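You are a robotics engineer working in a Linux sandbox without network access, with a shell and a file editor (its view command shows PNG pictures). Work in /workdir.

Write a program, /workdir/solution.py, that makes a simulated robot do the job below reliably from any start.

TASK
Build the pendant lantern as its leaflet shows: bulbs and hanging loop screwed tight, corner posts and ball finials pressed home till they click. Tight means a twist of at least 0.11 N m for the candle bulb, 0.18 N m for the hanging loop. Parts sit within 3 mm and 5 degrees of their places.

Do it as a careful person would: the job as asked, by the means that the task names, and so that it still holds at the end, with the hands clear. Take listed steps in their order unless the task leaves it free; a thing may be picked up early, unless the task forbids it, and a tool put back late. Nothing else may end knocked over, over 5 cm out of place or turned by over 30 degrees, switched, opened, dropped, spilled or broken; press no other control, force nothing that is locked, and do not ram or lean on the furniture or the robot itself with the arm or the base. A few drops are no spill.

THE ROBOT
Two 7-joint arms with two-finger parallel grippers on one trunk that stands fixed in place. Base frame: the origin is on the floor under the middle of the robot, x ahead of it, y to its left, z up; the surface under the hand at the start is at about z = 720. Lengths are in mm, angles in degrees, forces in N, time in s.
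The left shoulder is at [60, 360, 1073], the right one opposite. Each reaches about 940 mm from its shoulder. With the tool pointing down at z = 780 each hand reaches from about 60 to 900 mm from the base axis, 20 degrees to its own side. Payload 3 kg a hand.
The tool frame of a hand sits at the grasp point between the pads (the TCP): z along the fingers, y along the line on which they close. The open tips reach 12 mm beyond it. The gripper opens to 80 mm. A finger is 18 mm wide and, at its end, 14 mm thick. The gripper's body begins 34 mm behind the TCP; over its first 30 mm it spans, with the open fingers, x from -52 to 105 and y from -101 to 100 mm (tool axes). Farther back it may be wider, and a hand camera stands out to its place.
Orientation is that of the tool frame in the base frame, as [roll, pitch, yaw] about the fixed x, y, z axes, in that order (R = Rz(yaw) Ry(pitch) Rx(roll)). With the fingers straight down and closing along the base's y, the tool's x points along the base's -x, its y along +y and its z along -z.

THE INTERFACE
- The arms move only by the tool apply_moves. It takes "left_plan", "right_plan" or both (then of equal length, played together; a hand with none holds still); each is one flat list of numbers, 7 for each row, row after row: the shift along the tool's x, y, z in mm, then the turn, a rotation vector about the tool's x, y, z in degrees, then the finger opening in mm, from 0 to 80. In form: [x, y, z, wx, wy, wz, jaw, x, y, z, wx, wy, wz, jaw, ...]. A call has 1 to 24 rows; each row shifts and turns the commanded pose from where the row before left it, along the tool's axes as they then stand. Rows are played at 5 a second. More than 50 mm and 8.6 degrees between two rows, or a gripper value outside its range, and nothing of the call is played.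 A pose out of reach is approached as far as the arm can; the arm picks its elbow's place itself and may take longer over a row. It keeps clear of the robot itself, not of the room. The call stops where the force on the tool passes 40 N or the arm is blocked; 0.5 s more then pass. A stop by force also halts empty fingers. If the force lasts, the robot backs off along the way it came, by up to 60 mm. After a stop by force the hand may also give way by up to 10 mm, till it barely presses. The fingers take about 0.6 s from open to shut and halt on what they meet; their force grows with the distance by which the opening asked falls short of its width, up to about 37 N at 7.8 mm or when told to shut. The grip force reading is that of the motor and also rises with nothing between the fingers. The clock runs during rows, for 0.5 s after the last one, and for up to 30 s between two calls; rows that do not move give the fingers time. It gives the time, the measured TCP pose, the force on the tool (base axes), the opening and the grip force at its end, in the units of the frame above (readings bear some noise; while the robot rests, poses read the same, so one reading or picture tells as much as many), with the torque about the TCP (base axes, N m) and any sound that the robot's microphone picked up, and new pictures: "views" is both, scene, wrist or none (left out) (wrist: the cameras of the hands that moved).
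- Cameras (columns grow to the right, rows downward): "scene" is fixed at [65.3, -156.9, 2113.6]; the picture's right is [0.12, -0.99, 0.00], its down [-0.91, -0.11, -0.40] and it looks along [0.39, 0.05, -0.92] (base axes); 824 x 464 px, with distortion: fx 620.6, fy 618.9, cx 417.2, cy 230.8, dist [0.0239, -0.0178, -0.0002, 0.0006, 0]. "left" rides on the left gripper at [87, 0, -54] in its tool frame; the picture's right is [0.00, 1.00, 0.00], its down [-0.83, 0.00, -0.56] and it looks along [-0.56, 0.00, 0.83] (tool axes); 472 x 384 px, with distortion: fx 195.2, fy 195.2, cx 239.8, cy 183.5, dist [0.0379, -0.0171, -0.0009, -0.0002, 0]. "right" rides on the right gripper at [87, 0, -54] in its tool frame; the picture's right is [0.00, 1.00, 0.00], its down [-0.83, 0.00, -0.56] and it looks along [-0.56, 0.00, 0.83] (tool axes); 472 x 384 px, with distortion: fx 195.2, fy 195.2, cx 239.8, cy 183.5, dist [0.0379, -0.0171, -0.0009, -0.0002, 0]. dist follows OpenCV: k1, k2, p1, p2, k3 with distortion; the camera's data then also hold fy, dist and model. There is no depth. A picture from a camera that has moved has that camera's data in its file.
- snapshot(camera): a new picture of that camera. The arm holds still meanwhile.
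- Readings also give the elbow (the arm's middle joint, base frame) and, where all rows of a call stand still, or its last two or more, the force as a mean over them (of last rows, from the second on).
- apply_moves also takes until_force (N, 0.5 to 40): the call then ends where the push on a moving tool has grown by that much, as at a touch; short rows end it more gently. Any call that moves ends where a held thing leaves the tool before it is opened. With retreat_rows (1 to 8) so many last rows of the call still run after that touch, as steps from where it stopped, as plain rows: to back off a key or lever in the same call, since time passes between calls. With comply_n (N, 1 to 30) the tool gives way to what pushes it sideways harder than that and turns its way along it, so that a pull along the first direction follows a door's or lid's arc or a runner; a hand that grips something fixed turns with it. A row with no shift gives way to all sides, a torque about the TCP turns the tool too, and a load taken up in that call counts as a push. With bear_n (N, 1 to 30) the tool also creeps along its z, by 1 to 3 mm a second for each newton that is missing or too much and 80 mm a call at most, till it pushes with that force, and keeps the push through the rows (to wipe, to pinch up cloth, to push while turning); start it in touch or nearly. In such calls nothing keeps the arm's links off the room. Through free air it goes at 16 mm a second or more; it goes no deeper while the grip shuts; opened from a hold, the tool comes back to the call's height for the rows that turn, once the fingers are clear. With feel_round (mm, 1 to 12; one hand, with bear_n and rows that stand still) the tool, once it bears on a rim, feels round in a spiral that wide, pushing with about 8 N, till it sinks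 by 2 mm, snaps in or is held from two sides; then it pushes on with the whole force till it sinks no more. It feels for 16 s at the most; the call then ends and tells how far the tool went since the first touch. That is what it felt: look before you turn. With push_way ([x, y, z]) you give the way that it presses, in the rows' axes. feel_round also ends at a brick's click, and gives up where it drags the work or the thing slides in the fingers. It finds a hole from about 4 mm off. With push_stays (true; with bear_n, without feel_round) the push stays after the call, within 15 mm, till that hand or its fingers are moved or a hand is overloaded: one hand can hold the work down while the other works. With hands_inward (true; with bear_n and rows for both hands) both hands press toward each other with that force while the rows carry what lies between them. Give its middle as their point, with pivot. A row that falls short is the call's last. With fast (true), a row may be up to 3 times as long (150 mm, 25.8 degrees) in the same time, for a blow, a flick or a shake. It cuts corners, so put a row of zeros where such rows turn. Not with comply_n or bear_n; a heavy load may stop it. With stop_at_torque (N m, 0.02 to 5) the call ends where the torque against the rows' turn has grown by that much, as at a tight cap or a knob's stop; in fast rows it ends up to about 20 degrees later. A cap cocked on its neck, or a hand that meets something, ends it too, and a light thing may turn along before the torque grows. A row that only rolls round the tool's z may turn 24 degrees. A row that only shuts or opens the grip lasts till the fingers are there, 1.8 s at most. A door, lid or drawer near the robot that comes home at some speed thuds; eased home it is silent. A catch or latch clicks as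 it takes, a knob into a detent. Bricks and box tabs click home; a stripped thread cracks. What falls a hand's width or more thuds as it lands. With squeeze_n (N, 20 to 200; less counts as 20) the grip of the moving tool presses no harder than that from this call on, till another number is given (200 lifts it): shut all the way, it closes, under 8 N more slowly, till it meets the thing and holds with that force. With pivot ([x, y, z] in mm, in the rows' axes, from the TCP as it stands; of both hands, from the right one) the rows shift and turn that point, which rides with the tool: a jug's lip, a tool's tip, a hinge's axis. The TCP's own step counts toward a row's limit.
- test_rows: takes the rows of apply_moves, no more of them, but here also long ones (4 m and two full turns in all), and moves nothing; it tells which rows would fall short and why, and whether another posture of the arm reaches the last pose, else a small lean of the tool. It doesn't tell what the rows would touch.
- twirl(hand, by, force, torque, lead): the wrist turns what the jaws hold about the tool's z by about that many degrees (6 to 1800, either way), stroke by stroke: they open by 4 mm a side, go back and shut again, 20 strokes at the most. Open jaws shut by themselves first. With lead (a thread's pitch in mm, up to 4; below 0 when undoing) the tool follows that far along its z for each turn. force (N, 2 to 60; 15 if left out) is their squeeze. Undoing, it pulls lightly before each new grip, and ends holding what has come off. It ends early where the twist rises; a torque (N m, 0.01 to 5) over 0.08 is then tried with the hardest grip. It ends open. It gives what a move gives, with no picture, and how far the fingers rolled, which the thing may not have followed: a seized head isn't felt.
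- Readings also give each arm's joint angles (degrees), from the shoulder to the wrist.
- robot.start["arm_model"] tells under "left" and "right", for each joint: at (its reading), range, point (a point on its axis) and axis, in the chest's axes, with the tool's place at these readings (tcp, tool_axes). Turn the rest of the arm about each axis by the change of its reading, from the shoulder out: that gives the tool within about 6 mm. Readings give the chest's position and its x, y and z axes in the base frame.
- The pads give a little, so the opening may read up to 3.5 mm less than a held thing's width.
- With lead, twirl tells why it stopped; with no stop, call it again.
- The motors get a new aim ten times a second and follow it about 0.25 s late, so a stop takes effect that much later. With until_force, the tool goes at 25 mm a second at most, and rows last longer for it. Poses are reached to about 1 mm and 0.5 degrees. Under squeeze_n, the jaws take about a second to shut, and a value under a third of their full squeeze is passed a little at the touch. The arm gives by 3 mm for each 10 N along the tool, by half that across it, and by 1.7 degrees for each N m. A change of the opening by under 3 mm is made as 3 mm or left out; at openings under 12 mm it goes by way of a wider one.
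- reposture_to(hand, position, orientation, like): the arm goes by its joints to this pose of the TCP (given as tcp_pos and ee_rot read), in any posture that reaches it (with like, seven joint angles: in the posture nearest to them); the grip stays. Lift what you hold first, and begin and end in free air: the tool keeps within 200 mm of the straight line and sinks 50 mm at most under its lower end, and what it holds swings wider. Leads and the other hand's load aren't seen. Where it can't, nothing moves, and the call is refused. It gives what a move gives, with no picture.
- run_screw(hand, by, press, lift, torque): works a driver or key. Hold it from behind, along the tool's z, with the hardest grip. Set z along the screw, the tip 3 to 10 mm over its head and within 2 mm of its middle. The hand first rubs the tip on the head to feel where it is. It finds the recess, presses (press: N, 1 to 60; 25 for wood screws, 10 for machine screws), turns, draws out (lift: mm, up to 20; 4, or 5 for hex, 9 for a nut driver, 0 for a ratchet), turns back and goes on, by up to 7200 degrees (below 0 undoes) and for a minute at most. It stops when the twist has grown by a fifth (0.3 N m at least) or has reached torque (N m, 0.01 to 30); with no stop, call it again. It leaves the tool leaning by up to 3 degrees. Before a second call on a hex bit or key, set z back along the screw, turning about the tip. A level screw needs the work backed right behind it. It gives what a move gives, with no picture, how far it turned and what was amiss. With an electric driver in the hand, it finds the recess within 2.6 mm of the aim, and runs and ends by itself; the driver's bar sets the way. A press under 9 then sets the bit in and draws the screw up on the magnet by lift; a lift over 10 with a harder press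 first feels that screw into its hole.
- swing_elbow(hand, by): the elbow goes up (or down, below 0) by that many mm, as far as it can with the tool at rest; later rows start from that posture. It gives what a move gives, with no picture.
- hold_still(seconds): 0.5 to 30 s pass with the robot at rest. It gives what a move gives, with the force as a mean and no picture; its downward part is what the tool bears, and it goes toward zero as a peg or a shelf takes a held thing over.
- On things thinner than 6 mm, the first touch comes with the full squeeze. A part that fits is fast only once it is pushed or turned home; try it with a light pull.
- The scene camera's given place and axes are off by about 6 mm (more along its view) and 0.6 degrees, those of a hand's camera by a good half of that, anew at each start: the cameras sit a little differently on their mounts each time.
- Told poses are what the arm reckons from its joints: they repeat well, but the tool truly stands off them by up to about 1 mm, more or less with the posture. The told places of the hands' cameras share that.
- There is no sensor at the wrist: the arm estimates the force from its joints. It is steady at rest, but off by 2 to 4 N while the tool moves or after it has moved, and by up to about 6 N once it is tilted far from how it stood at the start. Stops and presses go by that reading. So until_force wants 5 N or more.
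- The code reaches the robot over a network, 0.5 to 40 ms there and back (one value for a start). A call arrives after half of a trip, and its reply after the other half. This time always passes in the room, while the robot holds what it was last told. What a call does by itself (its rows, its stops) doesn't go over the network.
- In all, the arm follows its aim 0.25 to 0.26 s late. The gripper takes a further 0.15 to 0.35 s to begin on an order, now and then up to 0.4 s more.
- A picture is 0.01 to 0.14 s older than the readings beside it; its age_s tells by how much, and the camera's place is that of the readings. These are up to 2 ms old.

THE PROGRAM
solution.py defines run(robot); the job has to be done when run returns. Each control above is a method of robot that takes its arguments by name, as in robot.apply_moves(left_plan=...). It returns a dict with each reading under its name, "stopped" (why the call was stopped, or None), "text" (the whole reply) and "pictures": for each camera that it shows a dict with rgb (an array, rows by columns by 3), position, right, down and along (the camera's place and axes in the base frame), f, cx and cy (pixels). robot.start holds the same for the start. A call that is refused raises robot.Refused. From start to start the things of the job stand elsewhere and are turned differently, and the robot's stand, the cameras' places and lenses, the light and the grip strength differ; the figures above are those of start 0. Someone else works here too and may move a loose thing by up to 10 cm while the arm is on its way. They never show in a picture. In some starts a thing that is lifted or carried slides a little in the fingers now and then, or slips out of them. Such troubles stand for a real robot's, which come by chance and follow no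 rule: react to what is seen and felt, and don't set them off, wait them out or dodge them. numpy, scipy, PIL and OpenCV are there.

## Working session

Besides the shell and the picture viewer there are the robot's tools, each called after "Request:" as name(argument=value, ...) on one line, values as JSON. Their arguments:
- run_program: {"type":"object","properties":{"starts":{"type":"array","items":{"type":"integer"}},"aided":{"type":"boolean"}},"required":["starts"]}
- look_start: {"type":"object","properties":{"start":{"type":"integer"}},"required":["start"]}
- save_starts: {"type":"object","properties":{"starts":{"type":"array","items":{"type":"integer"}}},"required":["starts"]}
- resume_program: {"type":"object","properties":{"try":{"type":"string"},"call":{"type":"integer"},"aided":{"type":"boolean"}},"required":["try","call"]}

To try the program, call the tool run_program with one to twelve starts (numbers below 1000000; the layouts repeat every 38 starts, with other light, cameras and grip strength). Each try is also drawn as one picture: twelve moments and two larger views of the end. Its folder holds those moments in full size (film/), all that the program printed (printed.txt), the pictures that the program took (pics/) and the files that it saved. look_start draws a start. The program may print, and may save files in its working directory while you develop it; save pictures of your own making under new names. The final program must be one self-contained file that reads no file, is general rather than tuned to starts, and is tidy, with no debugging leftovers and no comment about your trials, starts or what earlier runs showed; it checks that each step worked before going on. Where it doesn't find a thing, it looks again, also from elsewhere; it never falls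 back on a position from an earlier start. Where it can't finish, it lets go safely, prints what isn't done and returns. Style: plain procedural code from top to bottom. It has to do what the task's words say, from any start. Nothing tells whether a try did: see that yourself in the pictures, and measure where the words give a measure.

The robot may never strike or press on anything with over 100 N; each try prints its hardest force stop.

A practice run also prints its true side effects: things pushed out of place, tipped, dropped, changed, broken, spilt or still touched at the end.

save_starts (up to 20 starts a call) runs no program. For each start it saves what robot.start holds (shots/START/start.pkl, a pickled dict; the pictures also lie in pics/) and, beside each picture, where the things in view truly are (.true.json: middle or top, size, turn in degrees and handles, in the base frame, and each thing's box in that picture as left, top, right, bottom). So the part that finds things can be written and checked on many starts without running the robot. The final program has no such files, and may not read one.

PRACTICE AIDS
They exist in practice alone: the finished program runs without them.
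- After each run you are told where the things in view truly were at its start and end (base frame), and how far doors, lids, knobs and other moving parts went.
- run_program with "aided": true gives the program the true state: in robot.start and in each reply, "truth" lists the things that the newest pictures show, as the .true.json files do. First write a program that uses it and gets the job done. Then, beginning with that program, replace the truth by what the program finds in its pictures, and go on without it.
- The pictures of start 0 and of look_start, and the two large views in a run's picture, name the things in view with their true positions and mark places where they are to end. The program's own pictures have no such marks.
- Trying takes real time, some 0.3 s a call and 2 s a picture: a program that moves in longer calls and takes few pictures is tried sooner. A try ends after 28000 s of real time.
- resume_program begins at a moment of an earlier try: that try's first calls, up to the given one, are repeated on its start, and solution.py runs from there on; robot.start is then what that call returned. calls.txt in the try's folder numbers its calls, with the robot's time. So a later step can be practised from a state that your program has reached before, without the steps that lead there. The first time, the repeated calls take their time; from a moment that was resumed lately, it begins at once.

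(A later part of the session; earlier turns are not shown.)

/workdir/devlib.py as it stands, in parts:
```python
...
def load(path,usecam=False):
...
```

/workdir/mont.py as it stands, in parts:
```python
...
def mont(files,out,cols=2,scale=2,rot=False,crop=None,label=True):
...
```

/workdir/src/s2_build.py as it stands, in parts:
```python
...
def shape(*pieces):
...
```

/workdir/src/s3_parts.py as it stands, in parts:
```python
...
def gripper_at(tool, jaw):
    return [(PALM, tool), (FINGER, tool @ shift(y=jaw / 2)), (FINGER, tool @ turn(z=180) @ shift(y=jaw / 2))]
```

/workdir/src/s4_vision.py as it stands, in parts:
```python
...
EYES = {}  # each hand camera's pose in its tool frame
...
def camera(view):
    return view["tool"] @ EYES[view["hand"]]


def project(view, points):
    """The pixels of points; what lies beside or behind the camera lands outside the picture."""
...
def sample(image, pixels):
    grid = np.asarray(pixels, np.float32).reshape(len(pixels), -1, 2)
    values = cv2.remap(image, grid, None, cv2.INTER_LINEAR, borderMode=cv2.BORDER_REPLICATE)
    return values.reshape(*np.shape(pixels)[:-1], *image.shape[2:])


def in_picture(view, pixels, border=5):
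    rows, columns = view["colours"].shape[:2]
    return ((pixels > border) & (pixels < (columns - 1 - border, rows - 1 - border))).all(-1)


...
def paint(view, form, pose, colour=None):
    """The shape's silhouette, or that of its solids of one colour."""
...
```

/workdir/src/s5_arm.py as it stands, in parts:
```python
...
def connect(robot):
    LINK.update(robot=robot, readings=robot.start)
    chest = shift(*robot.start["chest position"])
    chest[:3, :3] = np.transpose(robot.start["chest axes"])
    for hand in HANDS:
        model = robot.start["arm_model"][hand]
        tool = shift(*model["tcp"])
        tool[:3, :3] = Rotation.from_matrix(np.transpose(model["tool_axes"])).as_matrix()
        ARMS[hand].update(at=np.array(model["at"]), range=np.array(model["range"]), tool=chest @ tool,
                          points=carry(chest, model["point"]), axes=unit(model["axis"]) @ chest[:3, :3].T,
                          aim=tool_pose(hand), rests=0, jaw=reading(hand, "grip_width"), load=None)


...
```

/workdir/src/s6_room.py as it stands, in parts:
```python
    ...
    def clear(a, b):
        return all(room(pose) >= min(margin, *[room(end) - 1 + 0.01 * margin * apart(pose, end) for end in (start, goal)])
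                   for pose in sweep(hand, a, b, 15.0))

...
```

```bash
cd /workdir && cat src/s6_room.py && cat exp.py mk.sh devhook.py m2.py devlib.py tr.sh sheet.py
```

```text
# ---------------------------------------------------------------- room to move

THINGS = []  # everything of the kit: kind, pose, and seat (its pose on the base) once it is built in
ROOM = {"clutter": np.zeros((0, 3))}  # points on whatever else stands on the table
PALM_BOXES = np.array([[(-24, -103, -62), (24, 103, -34)], [(-32, -103, -150), (32, 103, -55)],
                       [(25, -7, -112), (62, 7, -78)], [(55, -7, -94), (90, 7, -62)]], float)
CAMERA_BALL = (94.0, 0.0, -63.0), 23.0
SURVEY_Z = TABLE_Z + 320.0  # a hand at this height clears everything on the table


def skin(form, gap=5.0):
    """Points all over a shape's surface."""
    points = [form["corners"], form["creases"][:, :3]]
    for solid in form["solids"]:
        low, high, planes = solid["corners"].min(0), solid["corners"].max(0), solid["planes"]
        grid = np.array(list(itertools.product(*[np.linspace(a, b, int((b - a) / gap) + 2) for a, b in zip(low, high)])))
        heights = grid @ planes[:, :3].T + planes[:, 3]
        onto = grid - heights.max(1)[:, None] * planes[heights.argmax(1), :3]
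        points.append(onto[np.abs(heights.max(1)) < gap / 2])
    points = np.vstack(points)
    return points[np.unique(np.round(points / (0.7 * gap)), axis=0, return_index=True)[1]]


SKINS = {kind: skin(form) for kind, form in SHAPES.items()}


def the(kind):
    return next(thing for thing in THINGS if thing["kind"] == kind)


def besides(*left_out):
    """The things that rest somewhere, but for these."""
    left_out += tuple(ARMS[hand]["load"] for hand in HANDS)
    return [thing for thing in THINGS if not any(thing is other for other in left_out)]


def posed(things):
    return [(SHAPES[thing["kind"]], thing["pose"]) for thing in things]


def obstacles(things):
    return np.vstack([ROOM["clutter"]] + [carry(thing["pose"], SKINS[thing["kind"]]) for thing in things])


def box_distance(points, boxes):
    if len(points) == 0:
        return 99.0
    outside = np.maximum(np.maximum(boxes[:, 0] - points[:, None], points[:, None] - boxes[:, 1]), 0)
    return float(np.sqrt((outside * outside).sum(2).min()))


def hand_room(pose, jaw, points):
    """The room that the fingers, palm and camera have among these points, up to 40 mm."""
    local = carry(inverse(pose), points)
    local = local[(np.abs(local - (43, 0, -70)) < (115, 145, 122)).all(1)]
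    local[:, 1] = np.abs(local[:, 1])
    fingers = np.array([[(-9, 0, -7), (9, 15, 12)], [(-10, 9, -14), (10, 22, -7)],
                        [(-10, 13, -36), (10, 27, -14)]]) + (0, jaw / 2, 0)
    middle, radius = CAMERA_BALL
    palm_corners = [corner for low_high in PALM_BOXES[:2] for corner in itertools.product(*low_high.T)]
    body = min(box_distance(local, PALM_BOXES), np.linalg.norm(local - middle, axis=1).min(initial=99) - radius,
               carry(pose, palm_corners)[:, 2].min() - TABLE_Z, carry(pose, middle)[2] - radius - TABLE_Z)
    return min(box_distance(local, fingers), body - 1, 40.0)


def arm_balls(hand, joints):
    """Balls that cover the forearm and wrist, for rows of joint angles: centres and radii."""
    tools, points, axes = arm_frames(hand, joints)
    elbow, wrist, cross = points[:, 3], points[:, 4], axes[:, 5]
    balls = [(tools[:, :3, 3] - back * tools[:, :3, 2], radius) for back, radius in ((135, 47), (190, 52), (250, 55))]
    balls += [(wrist + side * cross, 58) for side in (-65, 0, 65)]
    balls += [(wrist + share * (elbow - wrist) + side * cross, 55) for share in (0.2, 0.4) for side in (-60, 60)]
    balls += [(wrist + share * (elbow - wrist), 85) for share in (0.6, 0.8, 1.0)]
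    return np.stack([centre for centre, _ in balls], 1), np.array([radius for _, radius in balls])


def arm_room(hand, joints, tree):
    """The room that the arm has from the table and a tree of points, for rows of joint angles."""
    centres, radii = arm_balls(hand, joints)
    nearest = tree.query(centres, distance_upper_bound=140)[0]
    return (np.minimum(nearest, centres[..., 2] - TABLE_Z) - radii).min(1)


def load_room(load, pose, points):
    """The room that a held thing has among these points, up to 40 mm."""
    if load is None:
        return 40.0
    form, at = SHAPES[load["kind"]], pose @ load["grip"]
    near = points[(np.abs(points - carry(at, form["middle"])) < form["radius"] + 40).all(1)]
    return min(distance_to(form, at, near).min(initial=40.0), carry(at, form["corners"])[:, 2].min() - TABLE_Z)


def sweep(hand, a, b, speed):
    """The poses of the rows from a to b, turning the way round that the wrist can."""
    start, end = hand_angles(hand, a), hand_angles(hand, b)
    count = int(np.ceil(max(apart(a, b) / speed, np.linalg.norm(end - start) / min(7.5, 0.35 * speed), 1)))
    return [hand_pose(a[:3, 3] + share * (b[:3, 3] - a[:3, 3]), *(start + share * (end - start)))
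            for share in np.linspace(0, 1, count + 1)[1:]]


def ways_up(hand, pose, level, clear):
    """Up to two poses at this level to which the hand can rise, straight up if it can."""
    rise = max(level - pose[2, 3], 0)
    inward = -carry(turn(z=bearing(hand, pose[:3, 3])), compass(8)[[0, 1, 7, 2, 6, 3, 5, 4]])
    sides = [np.zeros(3)] + [out * way for out in (45, 110) for way in inward]
    tops = [shift(*(side + rise * UP)) @ pose for side in sides]
    reached = spare_turn(hand, postures(hand, tops), np.array(tops)) > 2
    return list(itertools.islice((top for top, good in zip(tops, reached) if good and clear(pose, top)), 2))


def routes(hand, start, goal, clear):
    """Ways from start to goal as lists of corners, the low and short ones first."""
    low, high = sorted((start[2, 3], goal[2, 3]))
    yield [goal]
    for level in [*np.arange(low, high - 20, 50), *(high + np.array([0, 25, 55, 90, 130, 180, 240, 310]))]:
        for up, over in itertools.product(*[ways_up(hand, pose, level, clear) for pose in (start, goal)]):
            middle = (up[:3, 3] + over[:3, 3]) / 2
            first, last = hand_angles(hand, up), hand_angles(hand, over)
            yield [up, over, goal]
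            yield [up, hand_pose(over[:3, 3], *first), over, goal]
            yield [up, hand_pose(up[:3, 3], *last), over, goal]
            for out in (stretch(hand, middle), 560.0, 420.0):
                place = middle + (out - stretch(hand, middle)) * turn(z=bearing(hand, middle))[:3, 0]
                yield [up, hand_pose(place, (first[0] + last[0]) / 2), over, goal]
                yield [up, hand_pose(place, first[0]), hand_pose(place, last[0]), over, goal]


def find_way(hand, joints, start, goal, onward, jaw, load):
    """The corners of a way that keeps hand, load and arm clear and lets the arm go on to a pose, or None."""
    points = obstacles(besides())
    tree, known = cKDTree(points), {}

    def room(pose):
        key = pose.round(2).tobytes()
        if key not in known:
            known[key] = min(hand_room(pose, jaw, points), load_room(load, pose, points))
        return known[key]

    def clear(a, b):
        return all(room(pose) >= min(margin, *[room(end) - 1 + 0.01 * margin * apart(pose, end) for end in (start, goal)])
                   for pose in sweep(hand, a, b, 15.0))

    present = arm_room(hand, joints[None], tree)[0]
    for margin in (18.0, 7.0):
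        for corners in routes(hand, start, goal, clear):
            if all(clear(a, b) for a, b in zip([start] + corners, corners)):
                rows = [pose for a, b in zip([start] + corners, corners + [onward]) for pose in sweep(hand, a, b, 30.0)]
                angles = follow(hand, joints, rows)
                if (spare_turn(hand, angles, np.array(rows))[1:].min() > 1
                        and arm_room(hand, angles, tree).min() > min(margin, present - 2)):
                    return corners
    return None


def lift_elbow(hand):
    command("swing_elbow", hand=hand, by=300)
    ARMS[hand].update(aim=tool_pose(hand), rests=0)


def park(hand):
    """Put a hand well out of the other's way, and bring its arm back into its easy posture."""
    side = np.sign(ARMS[hand]["points"][0, 1])
    pose = hand_pose((380, side * 560, SURVEY_Z + 40), side * 30)
    if apart(ARMS[hand]["aim"], pose) > 30:
        travel(hand, pose, parking=True)
        easy = postures(hand, [pose])[0]
        if np.abs(easy - reading(hand, "joint angles")).max() > 30:
            command("reposture_to", hand=hand, position=pose[:3, 3].tolist(), like=easy.tolist(),
                    orientation=Rotation.from_matrix(pose[:3, :3]).as_euler("xyz", degrees=True).tolist())
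            ARMS[hand].update(aim=tool_pose(hand), rests=0)


def travel(hand, goal, onward=None, parking=False):
    """Go to a pose in free air, in a posture from which the hand can go straight on to onward."""
    arm = ARMS[hand]
    if not parking:
        park(HANDS[hand == HANDS[0]])
    jaw = max(arm["jaw"], float(reading(hand, "grip_width")))
    for _ in range(2):
        corners = find_way(hand, reading(hand, "joint angles"), arm["aim"], goal,
                           goal if onward is None else onward, jaw, arm["load"])
        if corners:
            break
        lift_elbow(hand)
    else:
        raise Setback(f"there is no clear way for the {hand} hand")
    legs = [(a, b) for a, b in zip([arm["aim"]] + corners, corners) if b is goal or not np.allclose(a, b)]
    stopped = play(hand, [pose for a, b in legs for pose in sweep(hand, a, b, 25.0 if arm["load"] else 35.0) + [b]])
    if stopped or apart(arm["aim"], goal) > 3 or np.linalg.norm(turn_between(arm["aim"], goal)) > 2:
        raise Setback(stopped or f"the {hand} hand fell short")
def run(robot):
    connect(robot)
    for h in HANDS:
        move(h,shift(z=max(SURVEY_Z-ARMS[h]['aim'][2,3],2))@ARMS[h]['aim'],30)
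    for h,ys in (('right',(-520,-320,-120)),('left',(80,260,440))):
        for i,y in enumerate(ys):
            for x in (480,680)[::(-1)**i]:
                travel(h,hand_pose((x,y,SURVEY_Z),0,25 if x<600 else 15));look(h)
    checkpoint()
#!/bin/bash
# usage: mk.sh [state.pkl|-] extra files...
cd /workdir
st=$1; shift
cat src/s*.py > solution.py
if [ "$st" != "-" ]; then python3 -c "
import base64,zlib,sys
print('STATE=%r'%base64.b64encode(zlib.compress(open('$st','rb').read())))" >> solution.py; fi
cat devhook.py "$@" >> solution.py
python3 -m py_compile solution.py

# ---- development logging
import pickle, time, traceback
np.set_printoptions(precision=1, suppress=True, linewidth=250)
LOG = []
NCALL = [0]
TRACE = open('trace.txt', 'w')
def desc(T):
    return '%s tilt %.1f dir %.0f yaw %.1f' % (T[:3, 3], angle(T[:3, 2], UP), heading(T[:3, 2]), heading(T[:3, 0]))
def note(*a):
    print(*a, file=TRACE, flush=True)
_command = command
def command(name, **a):
    h = a.get('hand') or ('left' if 'left_plan' in a else 'right')
    NCALL[0] += 1
    try:
        r = _command(name, **a)
    except Setback as e:
        note('#%d REFUSED' % NCALL[0], e); raise
    opts = {k: v for k, v in a.items() if not k.endswith('_plan') and k not in ('hand', 'position', 'orientation', 'like')}
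    extra = {k: v for k, v in r.items() if not k.startswith(('left_', 'right_', 'chest', 'left joints', 'right joints')) and k not in ('text', 'time', 'truth', 'pictures', 'stopped') and not k.startswith('stopped')}
    note('#%d t%.0f %s %s' % (NCALL[0], r['time'], h[0], name if name != 'apply_moves' else len(a[h + '_plan']) // 7), opts or '', reading(h, 'tcp_pos'), hand_angles(h, tool_pose(h)), 'F', reading(h, 'force'), 'w', r[h + '_grip_width'], r[h + '_finger_force'], 'q', reading(h, 'joint angles').round().astype(int), r['stopped'] or '', extra or '')
    return r
def look(hand):
    settle(hand)
    NCALL[0] += 1
    r = LINK["robot"].snapshot(camera=hand)
    picture = r["pictures"][hand]
    rec = dict(picture, hand=hand, tag=NCALL[0], read={k: v for k, v in LINK['readings'].items() if k not in ('pictures', 'text', 'truth')}, eyes=dict(EYES), things=[dict(t) for t in THINGS], truth=r.get('truth'), load={h: next((i for i, t in enumerate(THINGS) if t is ARMS[h]['load']), None) for h in HANDS}, who=[f.name for f in traceback.extract_stack()[-4:-1]])
    with open('pics.pkl', 'ab') as f: pickle.dump(rec, f)
    note('#%d look %d' % (NCALL[0], len(LOG)), rec['who']); LOG.append(r.get('truth'))
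    return make_view(picture, hand, tool_pose(hand), float(reading(hand, "grip_width")))
def true_near(name, p):
    ts = [t for t in (LOG[-1] or []) if name in t['name']]
    if ts:
        t = min(ts, key=lambda t: np.linalg.norm(np.array(t['centre']) - p)); return t['centre'], t['tilt'], t['yaw']
def checkpoint(name=''):
    pickle.dump(dict(THINGS=THINGS, EYES=EYES, ARMS=ARMS, ROOM=ROOM, n=NCALL[0], read={k: v for k, v in LINK['readings'].items() if k not in ('pictures', 'text', 'truth')}), open('state_%d.pkl' % NCALL[0], 'wb'))
    note('CHECKPOINT', NCALL[0], name)
def restore(robot):
    import base64, zlib
    s = pickle.loads(zlib.decompress(base64.b64decode(STATE)))
    THINGS[:] = s['THINGS']; EYES.update(s['EYES']); ARMS.update(s['ARMS']); ROOM.update(s['ROOM']); NCALL[0] = s['n']
    LINK.update(robot=robot, readings=robot.start)
    if 'right_tcp_pos' not in robot.start:
        LINK['readings'] = robot.hold_still(seconds=0.5); NCALL[0] += 1
import os,glob;os.environ["OPENBLAS_NUM_THREADS"]="1"
for f in sorted(glob.glob('/workdir/src/s*.py'))+['/workdir/devlib.py']: exec(compile(open(f).read(),f,'exec'))
class Fake:
    Refused=KeyError
    def __init__(s,n): s.start=pickle.load(open(f'/workdir/shots/{n}/start.pkl','rb'))
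def truth(s):
    import json
    d={}
    for f in glob.glob(f'/workdir/shots/{s}/pics/*.true.json'):
        for t in json.load(open(f))['things']: d[(t['name'],tuple(t['centre']))]=t
    return list(d.values())
def state(run,n):
    d=glob.glob('/workdir/runs/%03d_*'%run)[0]
    s=pickle.load(open(f'{d}/state_{n}.pkl','rb'))
    THINGS[:] = s['THINGS']; EYES.update(s['EYES']); ARMS.update(s['ARMS']); ROOM.update(s['ROOM'])
    LINK['readings']=s.get('read') or [r for r in records(d+'/pics.pkl') if r['tag']<=n][-1]['read']
import pickle,time
from mont import mont
np.set_printoptions(precision=2,suppress=True,linewidth=200)
def told(r,h):
    T=shift(*r[h+'_tcp_pos']);T[:3,:3]=Rotation.from_euler('xyz',r[h+'_ee_rot'],degrees=True).as_matrix();return T
def load(path,usecam=False):
    V=[]
    for c in records(path):
        h=c['hand'];T=told(c['read'],h)
        if usecam:
            C=shift(*c['position']);C[:3,:3]=Rotation.from_matrix(np.column_stack([c['right'],c['down'],c['along']])).as_matrix()
            N=shift(86.6,0,-54.4);s,k=0.5622,0.8270;N[:3,:3]=Rotation.from_matrix(np.column_stack([[0,1,0],[-k,0,-s],[-s,0,k]])).as_matrix()
            T=C@inverse(N)
        v=make_view(c,h,T,c['read'][h+'_grip_width']);v['rgb']=c['rgb'];v['tag']=c['tag'];v['rec']=c;V.append(v)
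    return V
def overlay(view,items,size=560,pad=12,others=(),gamma=.7,full=False):
    pts=[]
    for form,pose in items:
        rows=edge_points(view,form,pose,list(others))
        if len(rows)<1: continue
        px,w,g=across_edges(view,carry(pose,rows[:,:3]),rows[:,3:6]@pose[:3,:3].T)
        gap,cl=find_edges(view,px,w,rows[:,6],rows[:,7],2)
        pts+=[(p,(0,255,0) if (abs(a)<.8 and c>.2) else (0,0,255) if c>.2 else (255,128,0)) for p,a,c in zip(px,gap,cl)]
    if pts and not full:
        A=np.array([p for p,_ in pts]);c=(A.min(0)+A.max(0))/2;r=(A.max(0)-A.min(0)).max()/2+pad
    else: c=np.array([236,192.]);r=236
    s=size/2/r;M=np.array([[s,0,size/2-c[0]*s],[0,s,size/2-c[1]*s]])
    im=cv2.warpAffine(((view['rgb'][:,:,::-1]/255.)**gamma*255).astype(np.uint8),M,(size,size),flags=cv2.INTER_CUBIC)
    for p,col in pts: cv2.circle(im,tuple(np.round((p*s+M[:,2])*4).astype(int).tolist()),4,col,-1,cv2.LINE_AA,2)
    return im
def desc(T): 
    return '%s tilt %.1f dir %.0f yaw %.1f'%(T[:3,3],angle(T[:3,2],UP),heading(T[:3,2]),heading(T[:3,0]))
def fit_dims(maker,params,free,poses,groups,leeway,eye=False,reaches=(6,6,4,4,3,2,2,1.5,1.5,1.5),prior=5):
    """poses: list of poses; groups: list of view lists; joint Gauss-Newton incl. shape params"""
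    params=dict(params);poses=list(poses);n=len(free);m=len(poses)
    sig=np.hstack([np.full(n,prior),np.tile(leeway,m),[4,4,4,1,1,1] if eye else np.zeros(6)]);K=1/np.maximum(sig,1e-4)**2
    from scipy.spatial import cKDTree
    for span in reaches:
        form=maker(**params);forms=[maker(**{**params,k:params[k]+.002}) for k in free]
        J=[];G=[];C=[]
        for j,(pose,views) in enumerate(zip(poses,groups)):
            for v in views:
                rows=edge_points(v,form,pose,[])
                if len(rows)<4: continue
                P=carry(pose,rows[:,:3]);N=rows[:,3:6]@pose[:3,:3].T;E=camera(v)
                px,w,g=across_edges(v,P,N);gap,cl=find_edges(v,px,w,rows[:,6],rows[:,7],span)
                A=np.zeros((len(P),len(sig)))
                for i,f2 in enumerate(forms):
                    r2=edge_points(v,f2,pose,[]);d,ix=cKDTree(r2[:,:6]).query(rows[:,:6])
                    A[:,i]=np.where(d<.02,((r2[ix,:3]-rows[:,:3])*rows[:,3:6]).sum(1)/.002*g,0)
                pull=N*g[:,None]
                A[:,n+6*j:n+6*j+6]=np.hstack([pull,np.radians(np.cross(P-pose[:3,3],pull))])
                A[:,-6:]=np.hstack([-pull@E[:3,:3],-np.radians(np.cross(P-E[:3,3],pull))@E[:3,:3]])
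                J.append(A);G.append(gap);C.append(cl)
        J=np.vstack(J);G=np.hstack(G);C=np.hstack(C);st=np.zeros(len(sig))
        for sc in(span,span/2,span/3):
            W=2*C/(1+((G-J@st)/sc)**2)**2;H=(J.T*W)@J+np.diag(K);st=np.linalg.solve(H,J.T@(W*G))
        for i,k in enumerate(free): params[k]+=st[i]
        for j in range(m): poses[j]=nudged(poses[j],st[n+6*j:n+6*j+6],poses[j][:3,3].copy())
        if eye: h=groups[0][0]['hand'];EYES[h]=EYES[h]@shift(*st[-6:-3])@turn(*st[-3:])
    res=(G-J@st)[C>.2];sd=np.sqrt(np.diag(np.linalg.inv(H)))
    print('med|res| %.3f agree %.2f'%(np.median(abs(res)),np.mean((abs(G-J@st)<.8)&(C>.2))),{k:'%.2f±%.2f'%(params[k],s) for k,s in zip(free,sd)})
    for p in poses: print('   ',desc(p))
    return params,poses

def records(path):
    out=[]
    with open(path,'rb') as f:
        while True:
            try: x=pickle.load(f)
            except EOFError: return out
            out+= x if isinstance(x,list) else [x]
def one(c):
    h=c['hand'];EYES.update(c.get('eyes',{}));v=make_view(c,h,told(c['read'],h),c['read'][h+'_grip_width']);v['rgb']=c['rgb'];v['rec']=c;return v
#!/bin/bash
d=${1:-$(ls -d /workdir/runs/* | tail -1)}
cat $d/trace.txt | grep -v ' [rl] 1  \| look \|TEXT $' | sed 's/ q \[[^]]*\]//; s/stopped in row//; s/the force on the tool changed by as much as was asked.*/FORCE/; s/  */ /g' | cut -c1-${2:-260}; cat $d/printed.txt | tail -20
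import sys,glob,pickle,cv2,numpy as np
from mont import mont
def records(path):
    out=[]
    with open(path,'rb') as f:
        while True:
            try: out.append(pickle.load(f))
            except EOFError: return out
if __name__=='__main__':
    d=glob.glob('/workdir/runs/%03d_*'%int(sys.argv[1]))[0]
    R=records(d+'/pics.pkl');sel=eval(sys.argv[2]);cols=int(sys.argv[3]);sc=float(sys.argv[4])
    ims=[]
    for i in sel:
        if i>=len(R): continue
        im=np.ascontiguousarray(R[i]['rgb'][:,:,::-1]);cv2.putText(im,'%d #%d %s %s'%(i,R[i]['tag'],R[i]['hand'][0],R[i]['who'][-1]),(3,378),0,0.55,(0,0,255),2);ims.append(im)
    mont(ims,'/workdir/v/a.png',cols=cols,scale=sc);print(len(R))
```

```bash
cd /workdir && sed -i 's/(-520,-320,-120)/(-480,-300,-120)/; s/(80,260,440)/(40,210,380)/' exp.py && ./mk.sh - exp.py && echo ok
```

```text
ok
```

Request:
run_program(starts=[0,1,3,4,5,6,7,8,9,10], aided=true)

```text
start 0: the program ran to its end; ended at 44 s after 40 calls; force stops 0; side effects: none; picture: runs/023_start0/film.png
truly, at the start (base frame, mm): lantern base middle [675.0, -150.0, 765.0], turned -90.0 degrees; drip cup middle [587.0, -451.0, 726.0], turned 118.0 degrees; candle sleeve middle [541.0, -382.0, 747.0], turned 169.0 degrees; drip cup middle [598.0, -317.0, 726.0], turned 25.0 degrees; candle sleeve middle [523.0, -45.0, 747.0], turned 87.0 degrees; drip cup middle [811.0, -141.0, 726.0], turned 100.0 degrees; candle sleeve middle [835.0, -68.0, 747.0], turned -158.0 degrees; lantern roof middle [715.0, 78.0, 756.0], turned -88.0 degrees; crown collar middle [735.0, -565.0, 726.0], turned -89.0 degrees; candle bulb middle [866.0, -494.0, 736.0], turned -126.0 degrees; candle bulb middle [534.0, -177.0, 736.0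], turned -114.0 degrees; candle bulb middle [533.0, -249.0, 736.0], turned 7.0 degrees; corner post middle [557.0, 249.0, 825.0], turned -89.0 degrees; ball finial middle [483.0, -198.0, 729.0], turned -151.0 degrees; corner post middle [613.0, 249.0, 825.0], turned -89.0 degrees; ball finial middle [488.0, 59.0, 729.0], turned 142.0 degrees
truly, at the end (base frame, mm): lantern base middle [675.0, -150.0, 765.0], turned -90.0 degrees; drip cup middle [587.0, -451.0, 726.0], turned 118.0 degrees; candle sleeve middle [541.0, -382.0, 747.0], turned 169.0 degrees; drip cup middle [598.0, -317.0, 726.0], turned 25.0 degrees; candle sleeve middle [523.0, -45.0, 747.0], turned 87.0 degrees; drip cup middle [811.0, -141.0, 726.0], turned 100.0 degrees; candle sleeve middle [835.0, -68.0, 747.0], turned -158.0 degrees; lantern roof middle [715.0, 78.0, 756.0], turned -88.0 degrees; crown collar middle [735.0, -565.0, 726.0], turned -89.0 degrees; candle bulb middle [866.0, -494.0, 736.0], turned -126.0 degrees; candle bulb middle [534.0, -177.0, 736.0], turned -114.0 degrees; candle bulb middle [533.0, -249.0, 736.0], turned 7.0 degrees; corner post middle [557.0, 249.0, 825.0], turned -89.0 degrees; ball finial middle [483.0, -198.0, 729.0], turned -151.0 degrees; corner post middle [613.0, 249.0, 825.0], turned -89.0 degrees; ball finial middle [488.0, 59.0, 729.0], turned 142.0 degrees

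start 1: the program ran to its end; ended at 43 s after 40 calls; force stops 0; side effects: none; picture: runs/023_start1/film.png
truly, at the start (base frame, mm): lantern base middle [607.0, -17.0, 765.0], turned 178.0 degrees; drip cup middle [451.0, 110.0, 726.0], turned -149.0 degrees; candle sleeve middle [502.0, -329.0, 747.0], turned -170.0 degrees; drip cup middle [413.0, 184.0, 726.0], turned -148.0 degrees; candle sleeve middle [573.0, -369.0, 747.0], turned -112.0 degrees; drip cup middle [384.0, -115.0, 726.0], turned 62.0 degrees; candle sleeve middle [659.0, 109.0, 747.0], turned -110.0 degrees; lantern roof middle [582.0, 261.0, 756.0], turned -98.0 degrees; crown collar middle [400.0, -286.0, 726.0], turned 159.0 degrees; candle bulb middle [464.0, -180.0, 736.0], turned -173.0 degrees; candle bulb middle [612.0, -181.0, 736.0], turned -24.0 degrees; candle bulb middle [356.0, -175.0, 736.0], turned 43.0 degrees; corner post middle [490.0, 433.0, 825.0], turned -90.0 degrees; ball finial middle [744.0, 157.0, 729.0], turned 39.0 degrees; corner post middle [546.0, 433.0, 825.0], turned -90.0 degrees; ball finial middle [391.0, 349.0, 729.0], turned 129.0 degrees
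truly, at the end (base frame, mm): lantern base middle [607.0, -17.0, 765.0], turned 178.0 degrees; drip cup middle [451.0, 110.0, 726.0], turned -149.0 degrees; candle sleeve middle [502.0, -329.0, 747.0], turned -170.0 degrees; drip cup middle [413.0, 184.0, 726.0], turned -148.0 degrees; candle sleeve middle [573.0, -369.0, 747.0], turned -112.0 degrees; drip cup middle [384.0, -115.0, 726.0], turned 62.0 degrees; candle sleeve middle [659.0, 109.0, 747.0], turned -110.0 degrees; lantern roof middle [582.0, 261.0, 756.0], turned -98.0 degrees; crown collar middle [400.0, -286.0, 726.0], turned 159.0 degrees; candle bulb middle [464.0, -180.0, 736.0], turned -173.0 degrees; candle bulb middle [612.0, -181.0, 736.0], turned -24.0 degrees; candle bulb middle [356.0, -175.0, 736.0], turned 43.0 degrees; corner post middle [490.0, 433.0, 825.0], turned -90.0 degrees; ball finial middle [744.0, 157.0, 729.0], turned 39.0 degrees; corner post middle [546.0, 433.0, 825.0], turned -90.0 degrees; ball finial middle [391.0, 349.0, 729.0], turned 129.0 degrees

start 3: the program crashed; ended at 0 s after 1 calls; force stops 0; side effects: none; picture: runs/023_start3/film.png
truly, at the start (base frame, mm): lantern base middle [701.0, -58.0, 765.0], turned 89.0 degrees; drip cup middle [667.0, -227.0, 726.0], turned 23.0 degrees; candle sleeve middle [553.0, -353.0, 747.0], turned 7.0 degrees; drip cup middle [575.0, -164.0, 726.0], turned -176.0 degrees; candle sleeve middle [546.0, 35.0, 747.0], turned 62.0 degrees; drip cup middle [832.0, 28.0, 726.0], turned -72.0 degrees; candle sleeve middle [824.0, -146.0, 747.0], turned 77.0 degrees; lantern roof middle [779.0, 173.0, 756.0], turned -90.0 degrees; crown collar middle [619.0, -298.0, 726.0], turned 50.0 degrees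; candle bulb middle [689.0, -433.0, 736.0], turned 78.0 degrees; candle bulb middle [901.0, -283.0, 736.0], turned -84.0 degrees; candle bulb middle [544.0, -263.0, 736.0], turned 151.0 degrees; corner post middle [586.0, 324.0, 825.0], turned -95.0 degrees; ball finial middle [555.0, -117.0, 729.0], turned -62.0 degrees; corner post middle [642.0, 319.0, 825.0], turned -95.0 degrees; ball finial middle [570.0, 135.0, 729.0], turned 141.0 degrees
truly, at the end (base frame, mm): lantern base middle [701.0, -58.0, 765.0], turned 89.0 degrees; drip cup middle [667.0, -227.0, 726.0], turned 23.0 degrees; candle sleeve middle [553.0, -353.0, 747.0], turned 7.0 degrees; drip cup middle [575.0, -164.0, 726.0], turned -176.0 degrees; candle sleeve middle [546.0, 35.0, 747.0], turned 62.0 degrees; drip cup middle [832.0, 28.0, 726.0], turned -72.0 degrees; candle sleeve middle [824.0, -146.0, 747.0], turned 77.0 degrees; lantern roof middle [779.0, 173.0, 756.0], turned -90.0 degrees; crown collar middle [619.0, -298.0, 726.0], turned 50.0 degrees; candle bulb middle [689.0, -433.0, 736.0], turned 78.0 degrees; candle bulb middle [901.0, -283.0, 736.0], turned -84.0 degrees; candle bulb middle [544.0, -263.0, 736.0], turned 151.0 degrees; corner post middle [586.0, 324.0, 825.0], turned -95.0 degrees; ball finial middle [555.0, -117.0, 729.0], turned -62.0 degrees; corner post middle [642.0, 319.0, 825.0], turned -95.0 degrees; ball finial middle [570.0, 135.0, 729.0], turned 141.0 degrees
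Traceback (most recent call last):
  File "solution.py", line 518, in command
    LINK["readings"] = getattr(LINK["robot"], name)(**arguments)
                       ~~~~~~~~~~~~~~~~~~~~~~~~~~~~^^^^^^^^^^^^^
Refused: 80.1 is not a number from 0 to 80

The above exception was the direct cause of the following exception:

Traceback (most recent call last):
  File "solution.py", line 913, in run
    move(h,shift(z=max(SURVEY_Z-ARMS[h]['aim'][2,3],2))@ARMS[h]['aim'],30)
    ~~~~^^^^^^^^^^^^^^^^^^^^^^^^^^^^^^^^^^^^^^^^^^^^^^^^^^^^^^^^^^^^^^^^^^
  File "solution.py", line 657, in move
    stopped = play(hand, line(ARMS[hand]["aim"], pose, speed))
  File "solution.py", line 631, in play
    stopped = command("apply_moves", **{f"{hand}_plan": [float(v) for v in rows]}, **options)["stopped"]
              ~~~~~~~^^^^^^^^^^^^^^^^^^^^^^^^^^^^^^^^^^^^^^^^^^^^^^^^^^^^^^^^^^^^^^^^^^^^^^^^
  File "solution.py", line 880, in command
    r = _command(name, **a)
  File "solution.py", line 520, in command
    raise Setback(f"{name} was refused: {refusal}") from refusal
<run_path>.Setback: apply_moves was refused: 80.1 is not a number from 0 to 80

start 4: the program crashed; ended at 0 s after 1 calls; force stops 0; side effects: none; picture: runs/023_start4/film.png
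truly, at the start (base frame, mm): lantern base middle [661.0, 63.0, 765.0], turned -83.0 degrees; drip cup middle [639.0, -199.0, 726.0], turned 107.0 degrees; candle sleeve middle [478.0, -212.0, 747.0], turned 175.0 degrees; drip cup middle [832.0, 78.0, 726.0], turned 159.0 degrees; candle sleeve middle [817.0, -193.0, 747.0], turned 52.0 degrees; drip cup middle [547.0, -133.0, 726.0], turned 162.0 degrees; candle sleeve middle [474.0, 89.0, 747.0], turned 6.0 degrees; lantern roof middle [718.0, 271.0, 756.0], turned -88.0 degrees; crown collar middle [612.0, -382.0, 726.0], turned 11.0 degrees; candle bulb middle [599.0, -162.0, 736.0], turned 142.0 degrees; candle bulb middle [498.0, -7.0, 736.0], turned -147.0 degrees; candle bulb middle [558.0, -61.0, 736.0], turned 115.0 degrees; corner post middle [497.0, 438.0, 825.0], turned -98.0 degrees; ball finial middle [477.0, 247.0, 729.0], turned 150.0 degrees; corner post middle [553.0, 430.0, 825.0], turned -98.0 degrees; ball finial middle [515.0, 145.0, 729.0], turned -31.0 degrees
truly, at the end (base frame, mm): lantern base middle [661.0, 63.0, 765.0], turned -83.0 degrees; drip cup middle [639.0, -199.0, 726.0], turned 107.0 degrees; candle sleeve middle [478.0, -212.0, 747.0], turned 175.0 degrees; drip cup middle [832.0, 78.0, 726.0], turned 159.0 degrees; candle sleeve middle [817.0, -193.0, 747.0], turned 52.0 degrees; drip cup middle [547.0, -133.0, 726.0], turned 162.0 degrees; candle sleeve middle [474.0, 89.0, 747.0], turned 6.0 degrees; lantern roof middle [718.0, 271.0, 756.0], turned -88.0 degrees; crown collar middle [612.0, -382.0, 726.0], turned 11.0 degrees; candle bulb middle [599.0, -162.0, 736.0], turned 142.0 degrees; candle bulb middle [498.0, -7.0, 736.0], turned -147.0 degrees; candle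 bulb middle [558.0, -61.0, 736.0], turned 115.0 degrees; corner post middle [497.0, 438.0, 825.0], turned -98.0 degrees; ball finial middle [477.0, 247.0, 729.0], turned 150.0 degrees; corner post middle [553.0, 430.0, 825.0], turned -98.0 degrees; ball finial middle [515.0, 145.0, 729.0], turned -31.0 degrees
Traceback (most recent call last):
  File "solution.py", line 518, in command
    LINK["readings"] = getattr(LINK["robot"], name)(**arguments)
                       ~~~~~~~~~~~~~~~~~~~~~~~~~~~~^^^^^^^^^^^^^
Refused: 80.1 is not a number from 0 to 80

The above exception was the direct cause of the following exception:

Traceback (most recent call last):
  File "solution.py", line 913, in run
    move(h,shift(z=max(SURVEY_Z-ARMS[h]['aim'][2,3],2))@ARMS[h]['aim'],30)
    ~~~~^^^^^^^^^^^^^^^^^^^^^^^^^^^^^^^^^^^^^^^^^^^^^^^^^^^^^^^^^^^^^^^^^^
  File "solution.py", line 657, in move
    stopped = play(hand, line(ARMS[hand]["aim"], pose, speed))
  File "solution.py", line 631, in play
    stopped = command("apply_moves", **{f"{hand}_plan": [float(v) for v in rows]}, **options)["stopped"]
              ~~~~~~~^^^^^^^^^^^^^^^^^^^^^^^^^^^^^^^^^^^^^^^^^^^^^^^^^^^^^^^^^^^^^^^^^^^^^^^^
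  File "solution.py", line 880, in command
    r = _command(name, **a)
  File "solution.py", line 520, in command
    raise Setback(f"{name} was refused: {refusal}") from refusal
<run_path>.Setback: apply_moves was refused: 80.1 is not a number from 0 to 80

start 5: the program ran to its end; ended at 44 s after 40 calls; force stops 0; side effects: none; picture: runs/023_start5/film.png
truly, at the start (base frame, mm): lantern base middle [627.0, -8.0, 765.0], turned -82.0 degrees; drip cup middle [464.0, 127.0, 726.0], turned 101.0 degrees; candle sleeve middle [702.0, -162.0, 747.0], turned 87.0 degrees; drip cup middle [820.0, -167.0, 726.0], turned 116.0 degrees; candle sleeve middle [762.0, -26.0, 747.0], turned -38.0 degrees; drip cup middle [691.0, -447.0, 726.0], turned -150.0 degrees; candle sleeve middle [443.0, 35.0, 747.0], turned 53.0 degrees; lantern roof middle [660.0, 215.0, 756.0], turned -175.0 degrees; crown collar middle [815.0, -254.0, 726.0], turned -166.0 degrees; candle bulb middle [614.0, -156.0, 736.0], turned -71.0 degrees; candle bulb middle [404.0, -243.0, 736.0], turned -179.0 degrees; candle bulb middle [738.0, -204.0, 736.0], turned -156.0 degrees; corner post middle [592.0, 387.0, 825.0], turned -93.0 degrees; ball finial middle [435.0, -71.0, 729.0], turned 9.0 degrees; corner post middle [648.0, 384.0, 825.0], turned -93.0 degrees; ball finial middle [421.0, 293.0, 729.0], turned -142.0 degrees
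truly, at the end (base frame, mm): lantern base middle [627.0, -8.0, 765.0], turned -82.0 degrees; drip cup middle [464.0, 127.0, 726.0], turned 101.0 degrees; candle sleeve middle [702.0, -162.0, 747.0], turned 87.0 degrees; drip cup middle [820.0, -167.0, 726.0], turned 116.0 degrees; candle sleeve middle [762.0, -26.0, 747.0], turned -38.0 degrees; drip cup middle [691.0, -447.0, 726.0], turned -150.0 degrees; candle sleeve middle [443.0, 35.0, 747.0], turned 53.0 degrees; lantern roof middle [660.0, 215.0, 756.0], turned -175.0 degrees; crown collar middle [815.0, -254.0, 726.0], turned -166.0 degrees; candle bulb middle [614.0, -156.0, 736.0], turned -71.0 degrees; candle bulb middle [404.0, -243.0, 736.0], turned -179.0 degrees; candle bulb middle [738.0, -204.0, 736.0], turned -156.0 degrees; corner post middle [592.0, 387.0, 825.0], turned -93.0 degrees; ball finial middle [435.0, -71.0, 729.0], turned 9.0 degrees; corner post middle [648.0, 384.0, 825.0], turned -93.0 degrees; ball finial middle [421.0, 293.0, 729.0], turned -142.0 degrees

start 6: the program ran to its end; ended at 44 s after 40 calls; force stops 0; side effects: none; picture: runs/023_start6/film.png
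truly, at the start (base frame, mm): lantern base middle [675.0, -68.0, 765.0], turned 5.0 degrees; drip cup middle [526.0, -241.0, 726.0], turned 144.0 degrees; candle sleeve middle [614.0, -234.0, 747.0], turned 143.0 degrees; drip cup middle [429.0, -279.0, 726.0], turned -2.0 degrees; candle sleeve middle [724.0, -244.0, 747.0], turned 50.0 degrees; drip cup middle [462.0, -414.0, 726.0], turned 103.0 degrees; candle sleeve middle [704.0, -474.0, 747.0], turned -172.0 degrees; lantern roof middle [600.0, 161.0, 756.0], turned -83.0 degrees; crown collar middle [518.0, -135.0, 726.0], turned -61.0 degrees; candle bulb middle [744.0, -394.0, 736.0], turned 61.0 degrees; candle bulb middle [759.0, -337.0, 736.0], turned 166.0 degrees; candle bulb middle [480.0, -313.0, 736.0], turned -169.0 degrees; corner post middle [586.0, 341.0, 825.0], turned -95.0 degrees; ball finial middle [472.0, -14.0, 729.0], turned 101.0 degrees; corner post middle [642.0, 336.0, 825.0], turned -95.0 degrees; ball finial middle [449.0, -220.0, 729.0], turned 176.0 degrees
truly, at the end (base frame, mm): lantern base middle [675.0, -68.0, 765.0], turned 5.0 degrees; drip cup middle [526.0, -241.0, 726.0], turned 144.0 degrees; candle sleeve middle [614.0, -234.0, 747.0], turned 143.0 degrees; drip cup middle [429.0, -279.0, 726.0], turned -2.0 degrees; candle sleeve middle [724.0, -244.0, 747.0], turned 50.0 degrees; drip cup middle [462.0, -414.0, 726.0], turned 103.0 degrees; candle sleeve middle [704.0, -474.0, 747.0], turned -172.0 degrees; lantern roof middle [600.0, 161.0, 756.0], turned -83.0 degrees; crown collar middle [518.0, -135.0, 726.0], turned -61.0 degrees; candle bulb middle [744.0, -394.0, 736.0], turned 61.0 degrees; candle bulb middle [759.0, -337.0, 736.0], turned 166.0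 degrees; candle bulb middle [480.0, -313.0, 736.0], turned -169.0 degrees; corner post middle [586.0, 341.0, 825.0], turned -95.0 degrees; ball finial middle [472.0, -14.0, 729.0], turned 101.0 degrees; corner post middle [642.0, 336.0, 825.0], turned -95.0 degrees; ball finial middle [449.0, -220.0, 729.0], turned 176.0 degrees

start 7: the program ran to its end; ended at 44 s after 40 calls; force stops 0; side effects: none; picture: runs/023_start7/film.png
truly, at the start (base frame, mm): lantern base middle [680.0, -81.0, 765.0], turned -92.0 degrees; drip cup middle [545.0, -8.0, 726.0], turned -22.0 degrees; candle sleeve middle [679.0, -237.0, 747.0], turned 24.0 degrees; drip cup middle [792.0, -242.0, 726.0], turned 81.0 degrees; candle sleeve middle [527.0, -81.0, 747.0], turned -148.0 degrees; drip cup middle [709.0, -463.0, 726.0], turned -157.0 degrees; candle sleeve middle [496.0, -140.0, 747.0], turned 1.0 degrees; lantern roof middle [716.0, 162.0, 756.0], turned -87.0 degrees; crown collar middle [809.0, -77.0, 726.0], turned 19.0 degrees; candle bulb middle [624.0, -370.0, 736.0], turned -38.0 degrees; candle bulb middle [563.0, -235.0, 736.0], turned -145.0 degrees; candle bulb middle [902.0, -370.0, 736.0], turned -99.0 degrees; corner post middle [605.0, 321.0, 825.0], turned -93.0 degrees; ball finial middle [585.0, 157.0, 729.0], turned 22.0 degrees; corner post middle [661.0, 318.0, 825.0], turned -93.0 degrees; ball finial middle [507.0, 101.0, 729.0], turned -77.0 degrees
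truly, at the end (base frame, mm): lantern base middle [680.0, -81.0, 765.0], turned -92.0 degrees; drip cup middle [545.0, -8.0, 726.0], turned -22.0 degrees; candle sleeve middle [679.0, -237.0, 747.0], turned 24.0 degrees; drip cup middle [792.0, -242.0, 726.0], turned 81.0 degrees; candle sleeve middle [527.0, -81.0, 747.0], turned -148.0 degrees; drip cup middle [709.0, -463.0, 726.0], turned -157.0 degrees; candle sleeve middle [496.0, -140.0, 747.0], turned 1.0 degrees; lantern roof middle [716.0, 162.0, 756.0], turned -87.0 degrees; crown collar middle [809.0, -77.0, 726.0], turned 19.0 degrees; candle bulb middle [624.0, -370.0, 736.0], turned -38.0 degrees; candle bulb middle [563.0, -235.0, 736.0], turned -145.0 degrees; candle bulb middle [902.0, -370.0, 736.0], turned -99.0 degrees; corner post middle [605.0, 321.0, 825.0], turned -93.0 degrees; ball finial middle [585.0, 157.0, 729.0], turned 22.0 degrees; corner post middle [661.0, 318.0, 825.0], turned -93.0 degrees; ball finial middle [507.0, 101.0, 729.0], turned -77.0 degrees

start 8: the program ran to its end; ended at 42 s after 40 calls; force stops 0; side effects: none; picture: runs/023_start8/film.png
truly, at the start (base frame, mm): lantern base middle [570.0, -77.0, 765.0], turned -94.0 degrees; drip cup middle [625.0, -319.0, 726.0], turned 27.0 degrees; candle sleeve middle [387.0, 18.0, 747.0], turned 135.0 degrees; drip cup middle [448.0, -234.0, 726.0], turned -67.0 degrees; candle sleeve middle [737.0, -446.0, 747.0], turned -100.0 degrees; drip cup middle [746.0, -379.0, 726.0], turned -67.0 degrees; candle sleeve middle [504.0, -545.0, 747.0], turned -83.0 degrees; lantern roof middle [594.0, 125.0, 756.0], turned -90.0 degrees; crown collar middle [474.0, -317.0, 726.0], turned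 93.0 degrees; candle bulb middle [740.0, -501.0, 736.0], turned 18.0 degrees; candle bulb middle [384.0, -155.0, 736.0], turned -44.0 degrees; candle bulb middle [737.0, -134.0, 736.0], turned 149.0 degrees; corner post middle [522.0, 268.0, 825.0], turned -83.0 degrees; ball finial middle [433.0, 118.0, 729.0], turned 157.0 degrees; corner post middle [578.0, 275.0, 825.0], turned -83.0 degrees; ball finial middle [440.0, 259.0, 729.0], turned 125.0 degrees
truly, at the end (base frame, mm): lantern base middle [570.0, -77.0, 765.0], turned -94.0 degrees; drip cup middle [625.0, -319.0, 726.0], turned 27.0 degrees; candle sleeve middle [387.0, 18.0, 747.0], turned 135.0 degrees; drip cup middle [448.0, -234.0, 726.0], turned -67.0 degrees; candle sleeve middle [737.0, -446.0, 747.0], turned -100.0 degrees; drip cup middle [746.0, -379.0, 726.0], turned -67.0 degrees; candle sleeve middle [504.0, -545.0, 747.0], turned -83.0 degrees; lantern roof middle [594.0, 125.0, 756.0], turned -90.0 degrees; crown collar middle [474.0, -317.0, 726.0], turned 93.0 degrees; candle bulb middle [740.0, -501.0, 736.0], turned 18.0 degrees; candle bulb middle [384.0, -155.0, 736.0], turned -44.0 degrees; candle bulb middle [737.0, -134.0, 736.0], turned 149.0 degrees; corner post middle [522.0, 268.0, 825.0], turned -83.0 degrees; ball finial middle [433.0, 118.0, 729.0], turned 157.0 degrees; corner post middle [578.0, 275.0, 825.0], turned -83.0 degrees; ball finial middle [440.0, 259.0, 729.0], turned 125.0 degrees

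start 9: the program ran to its end; ended at 45 s after 40 calls; force stops 0; side effects: none; picture: runs/023_start9/film.png
truly, at the start (base frame, mm): lantern base middle [725.0, -4.0, 765.0], turned -81.0 degrees; drip cup middle [553.0, -22.0, 726.0], turned -179.0 degrees; candle sleeve middle [691.0, -231.0, 747.0], turned 180.0 degrees; drip cup middle [878.0, -206.0, 726.0], turned 178.0 degrees; candle sleeve middle [647.0, -155.0, 747.0], turned 9.0 degrees; drip cup middle [609.0, -250.0, 726.0], turned -135.0 degrees; candle sleeve middle [714.0, -411.0, 747.0], turned 85.0 degrees; lantern roof middle [801.0, 215.0, 756.0], turned -88.0 degrees; crown collar middle [701.0, -154.0, 726.0], turned -19.0 degrees; candle bulb middle [811.0, -200.0, 736.0], turned -60.0 degrees; candle bulb middle [745.0, -178.0, 736.0], turned -71.0 degrees; candle bulb middle [773.0, -443.0, 736.0], turned -94.0 degrees; corner post middle [675.0, 363.0, 825.0], turned -81.0 degrees; ball finial middle [526.0, 278.0, 729.0], turned 40.0 degrees; corner post middle [730.0, 372.0, 825.0], turned -81.0 degrees; ball finial middle [579.0, -127.0, 729.0], turned 32.0 degrees
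truly, at the end (base frame, mm): lantern base middle [725.0, -4.0, 765.0], turned -81.0 degrees; drip cup middle [553.0, -22.0, 726.0], turned -179.0 degrees; candle sleeve middle [691.0, -231.0, 747.0], turned 180.0 degrees; drip cup middle [878.0, -206.0, 726.0], turned 178.0 degrees; candle sleeve middle [647.0, -155.0, 747.0], turned 9.0 degrees; drip cup middle [609.0, -250.0, 726.0], turned -135.0 degrees; candle sleeve middle [714.0, -411.0, 747.0], turned 85.0 degrees; lantern roof middle [801.0, 215.0, 756.0], turned -88.0 degrees; crown collar middle [701.0, -154.0, 726.0], turned -19.0 degrees; candle bulb middle [811.0, -200.0, 736.0], turned -60.0 degrees; candle bulb middle [745.0, -178.0, 736.0], turned -71.0 degrees; candle bulb middle [773.0, -443.0, 736.0], turned -94.0 degrees; corner post middle [675.0, 363.0, 825.0], turned -81.0 degrees; ball finial middle [526.0, 278.0, 729.0], turned 40.0 degrees; corner post middle [730.0, 372.0, 825.0], turned -81.0 degrees; ball finial middle [579.0, -127.0, 729.0], turned 32.0 degrees

start 10: the program ran to its end; ended at 45 s after 40 calls; force stops 0; side effects: none; picture: runs/023_start10/film.png
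truly, at the start (base frame, mm): lantern base middle [675.0, 0.0, 765.0], turned -90.0 degrees; drip cup middle [858.0, -191.0, 726.0], turned 20.0 degrees; candle sleeve middle [463.0, 155.0, 747.0], turned 20.0 degrees; drip cup middle [565.0, -408.0, 726.0], turned -108.0 degrees; candle sleeve middle [832.0, -100.0, 747.0], turned 34.0 degrees; drip cup middle [490.0, -86.0, 726.0], turned -110.0 degrees; candle sleeve middle [480.0, -181.0, 747.0], turned -143.0 degrees; lantern roof middle [624.0, 219.0, 756.0], turned -94.0 degrees; crown collar middle [761.0, -148.0, 726.0], turned 169.0 degrees; candle bulb middle [477.0, -38.0, 735.0], turned 154.0 degrees; candle bulb middle [678.0, -238.0, 736.0], turned -43.0 degrees; candle bulb middle [722.0, -404.0, 736.0], turned 24.0 degrees; corner post middle [582.0, 373.0, 825.0], turned -89.0 degrees; ball finial middle [492.0, 372.0, 729.0], turned -142.0 degrees; corner post middle [638.0, 374.0, 825.0], turned -89.0 degrees; ball finial middle [518.0, 79.0, 729.0], turned 82.0 degrees
truly, at the end (base frame, mm): lantern base middle [675.0, 0.0, 765.0], turned -90.0 degrees; drip cup middle [858.0, -191.0, 726.0], turned 20.0 degrees; candle sleeve middle [463.0, 155.0, 747.0], turned 20.0 degrees; drip cup middle [565.0, -408.0, 726.0], turned -108.0 degrees; candle sleeve middle [832.0, -100.0, 747.0], turned 34.0 degrees; drip cup middle [490.0, -86.0, 726.0], turned -110.0 degrees; candle sleeve middle [480.0, -181.0, 747.0], turned -143.0 degrees; lantern roof middle [624.0, 219.0, 756.0], turned -94.0 degrees; crown collar middle [761.0, -148.0, 726.0], turned 169.0 degrees; candle bulb middle [477.0, -38.0, 735.0], turned 154.0 degrees; candle bulb middle [678.0, -238.0, 736.0], turned -43.0 degrees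; candle bulb middle [722.0, -404.0, 736.0], turned 24.0 degrees; corner post middle [582.0, 373.0, 825.0], turned -89.0 degrees; ball finial middle [492.0, 372.0, 729.0], turned -142.0 degrees; corner post middle [638.0, 374.0, 825.0], turned -89.0 degrees; ball finial middle [518.0, 79.0, 729.0], turned 82.0 degrees
```

```bash
cd /workdir && sed -i 's/jaw=reading(hand, "grip_width"), load=None/jaw=80.0, load=None/' src/s5_arm.py && cat > t.py <<'EOF'
exec(open('m2.py').read())
ims=[]
for d in ['023_start0','023_start1','023_start5','023_start6','023_start8','023_start9']:
    EYES.clear()
    V=load(f'runs/{d}/pics.pkl')
    xs=np.arange(1100,180,-2.5);ys=np.arange(600,-900,-2.5)
    X,Y=np.meshgrid(xs,ys,indexing='ij');P=np.dstack([X,Y,0*X+728])
    st=[];
    for v in V:
        px=project(v,P);ok=in_picture(v,px)
        m=np.zeros(v['rgb'].shape[:2],np.uint8)
        for f,p in gripper_at(v['tool'],v['jaw']): m|=paint(v,f,p)
        m=cv2.dilate(m,np.ones((9,9)))
        ok&=sample(m,px)==0
        E=camera(v)[:3,3];w=ok*(1/(1+(np.linalg.norm(P[...,:2]-E[:2],axis=2)/100)**2))
        st.append((sample(v['rgb'],px),w))
    W=np.array([w for _,w in st]);I=np.array([i for i,_ in st]);k=W.argmax(0)
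    im=np.take_along_axis(I,k[None,...,None],0)[0]*(W.max(0)>0)[...,None]
    ims.append(np.ascontiguousarray(im[:,:,::-1]).astype(np.uint8))
mont(ims,'v/a.png',cols=3,scale=1)
EOF
python3 t.py
```

```text
(no output)
```

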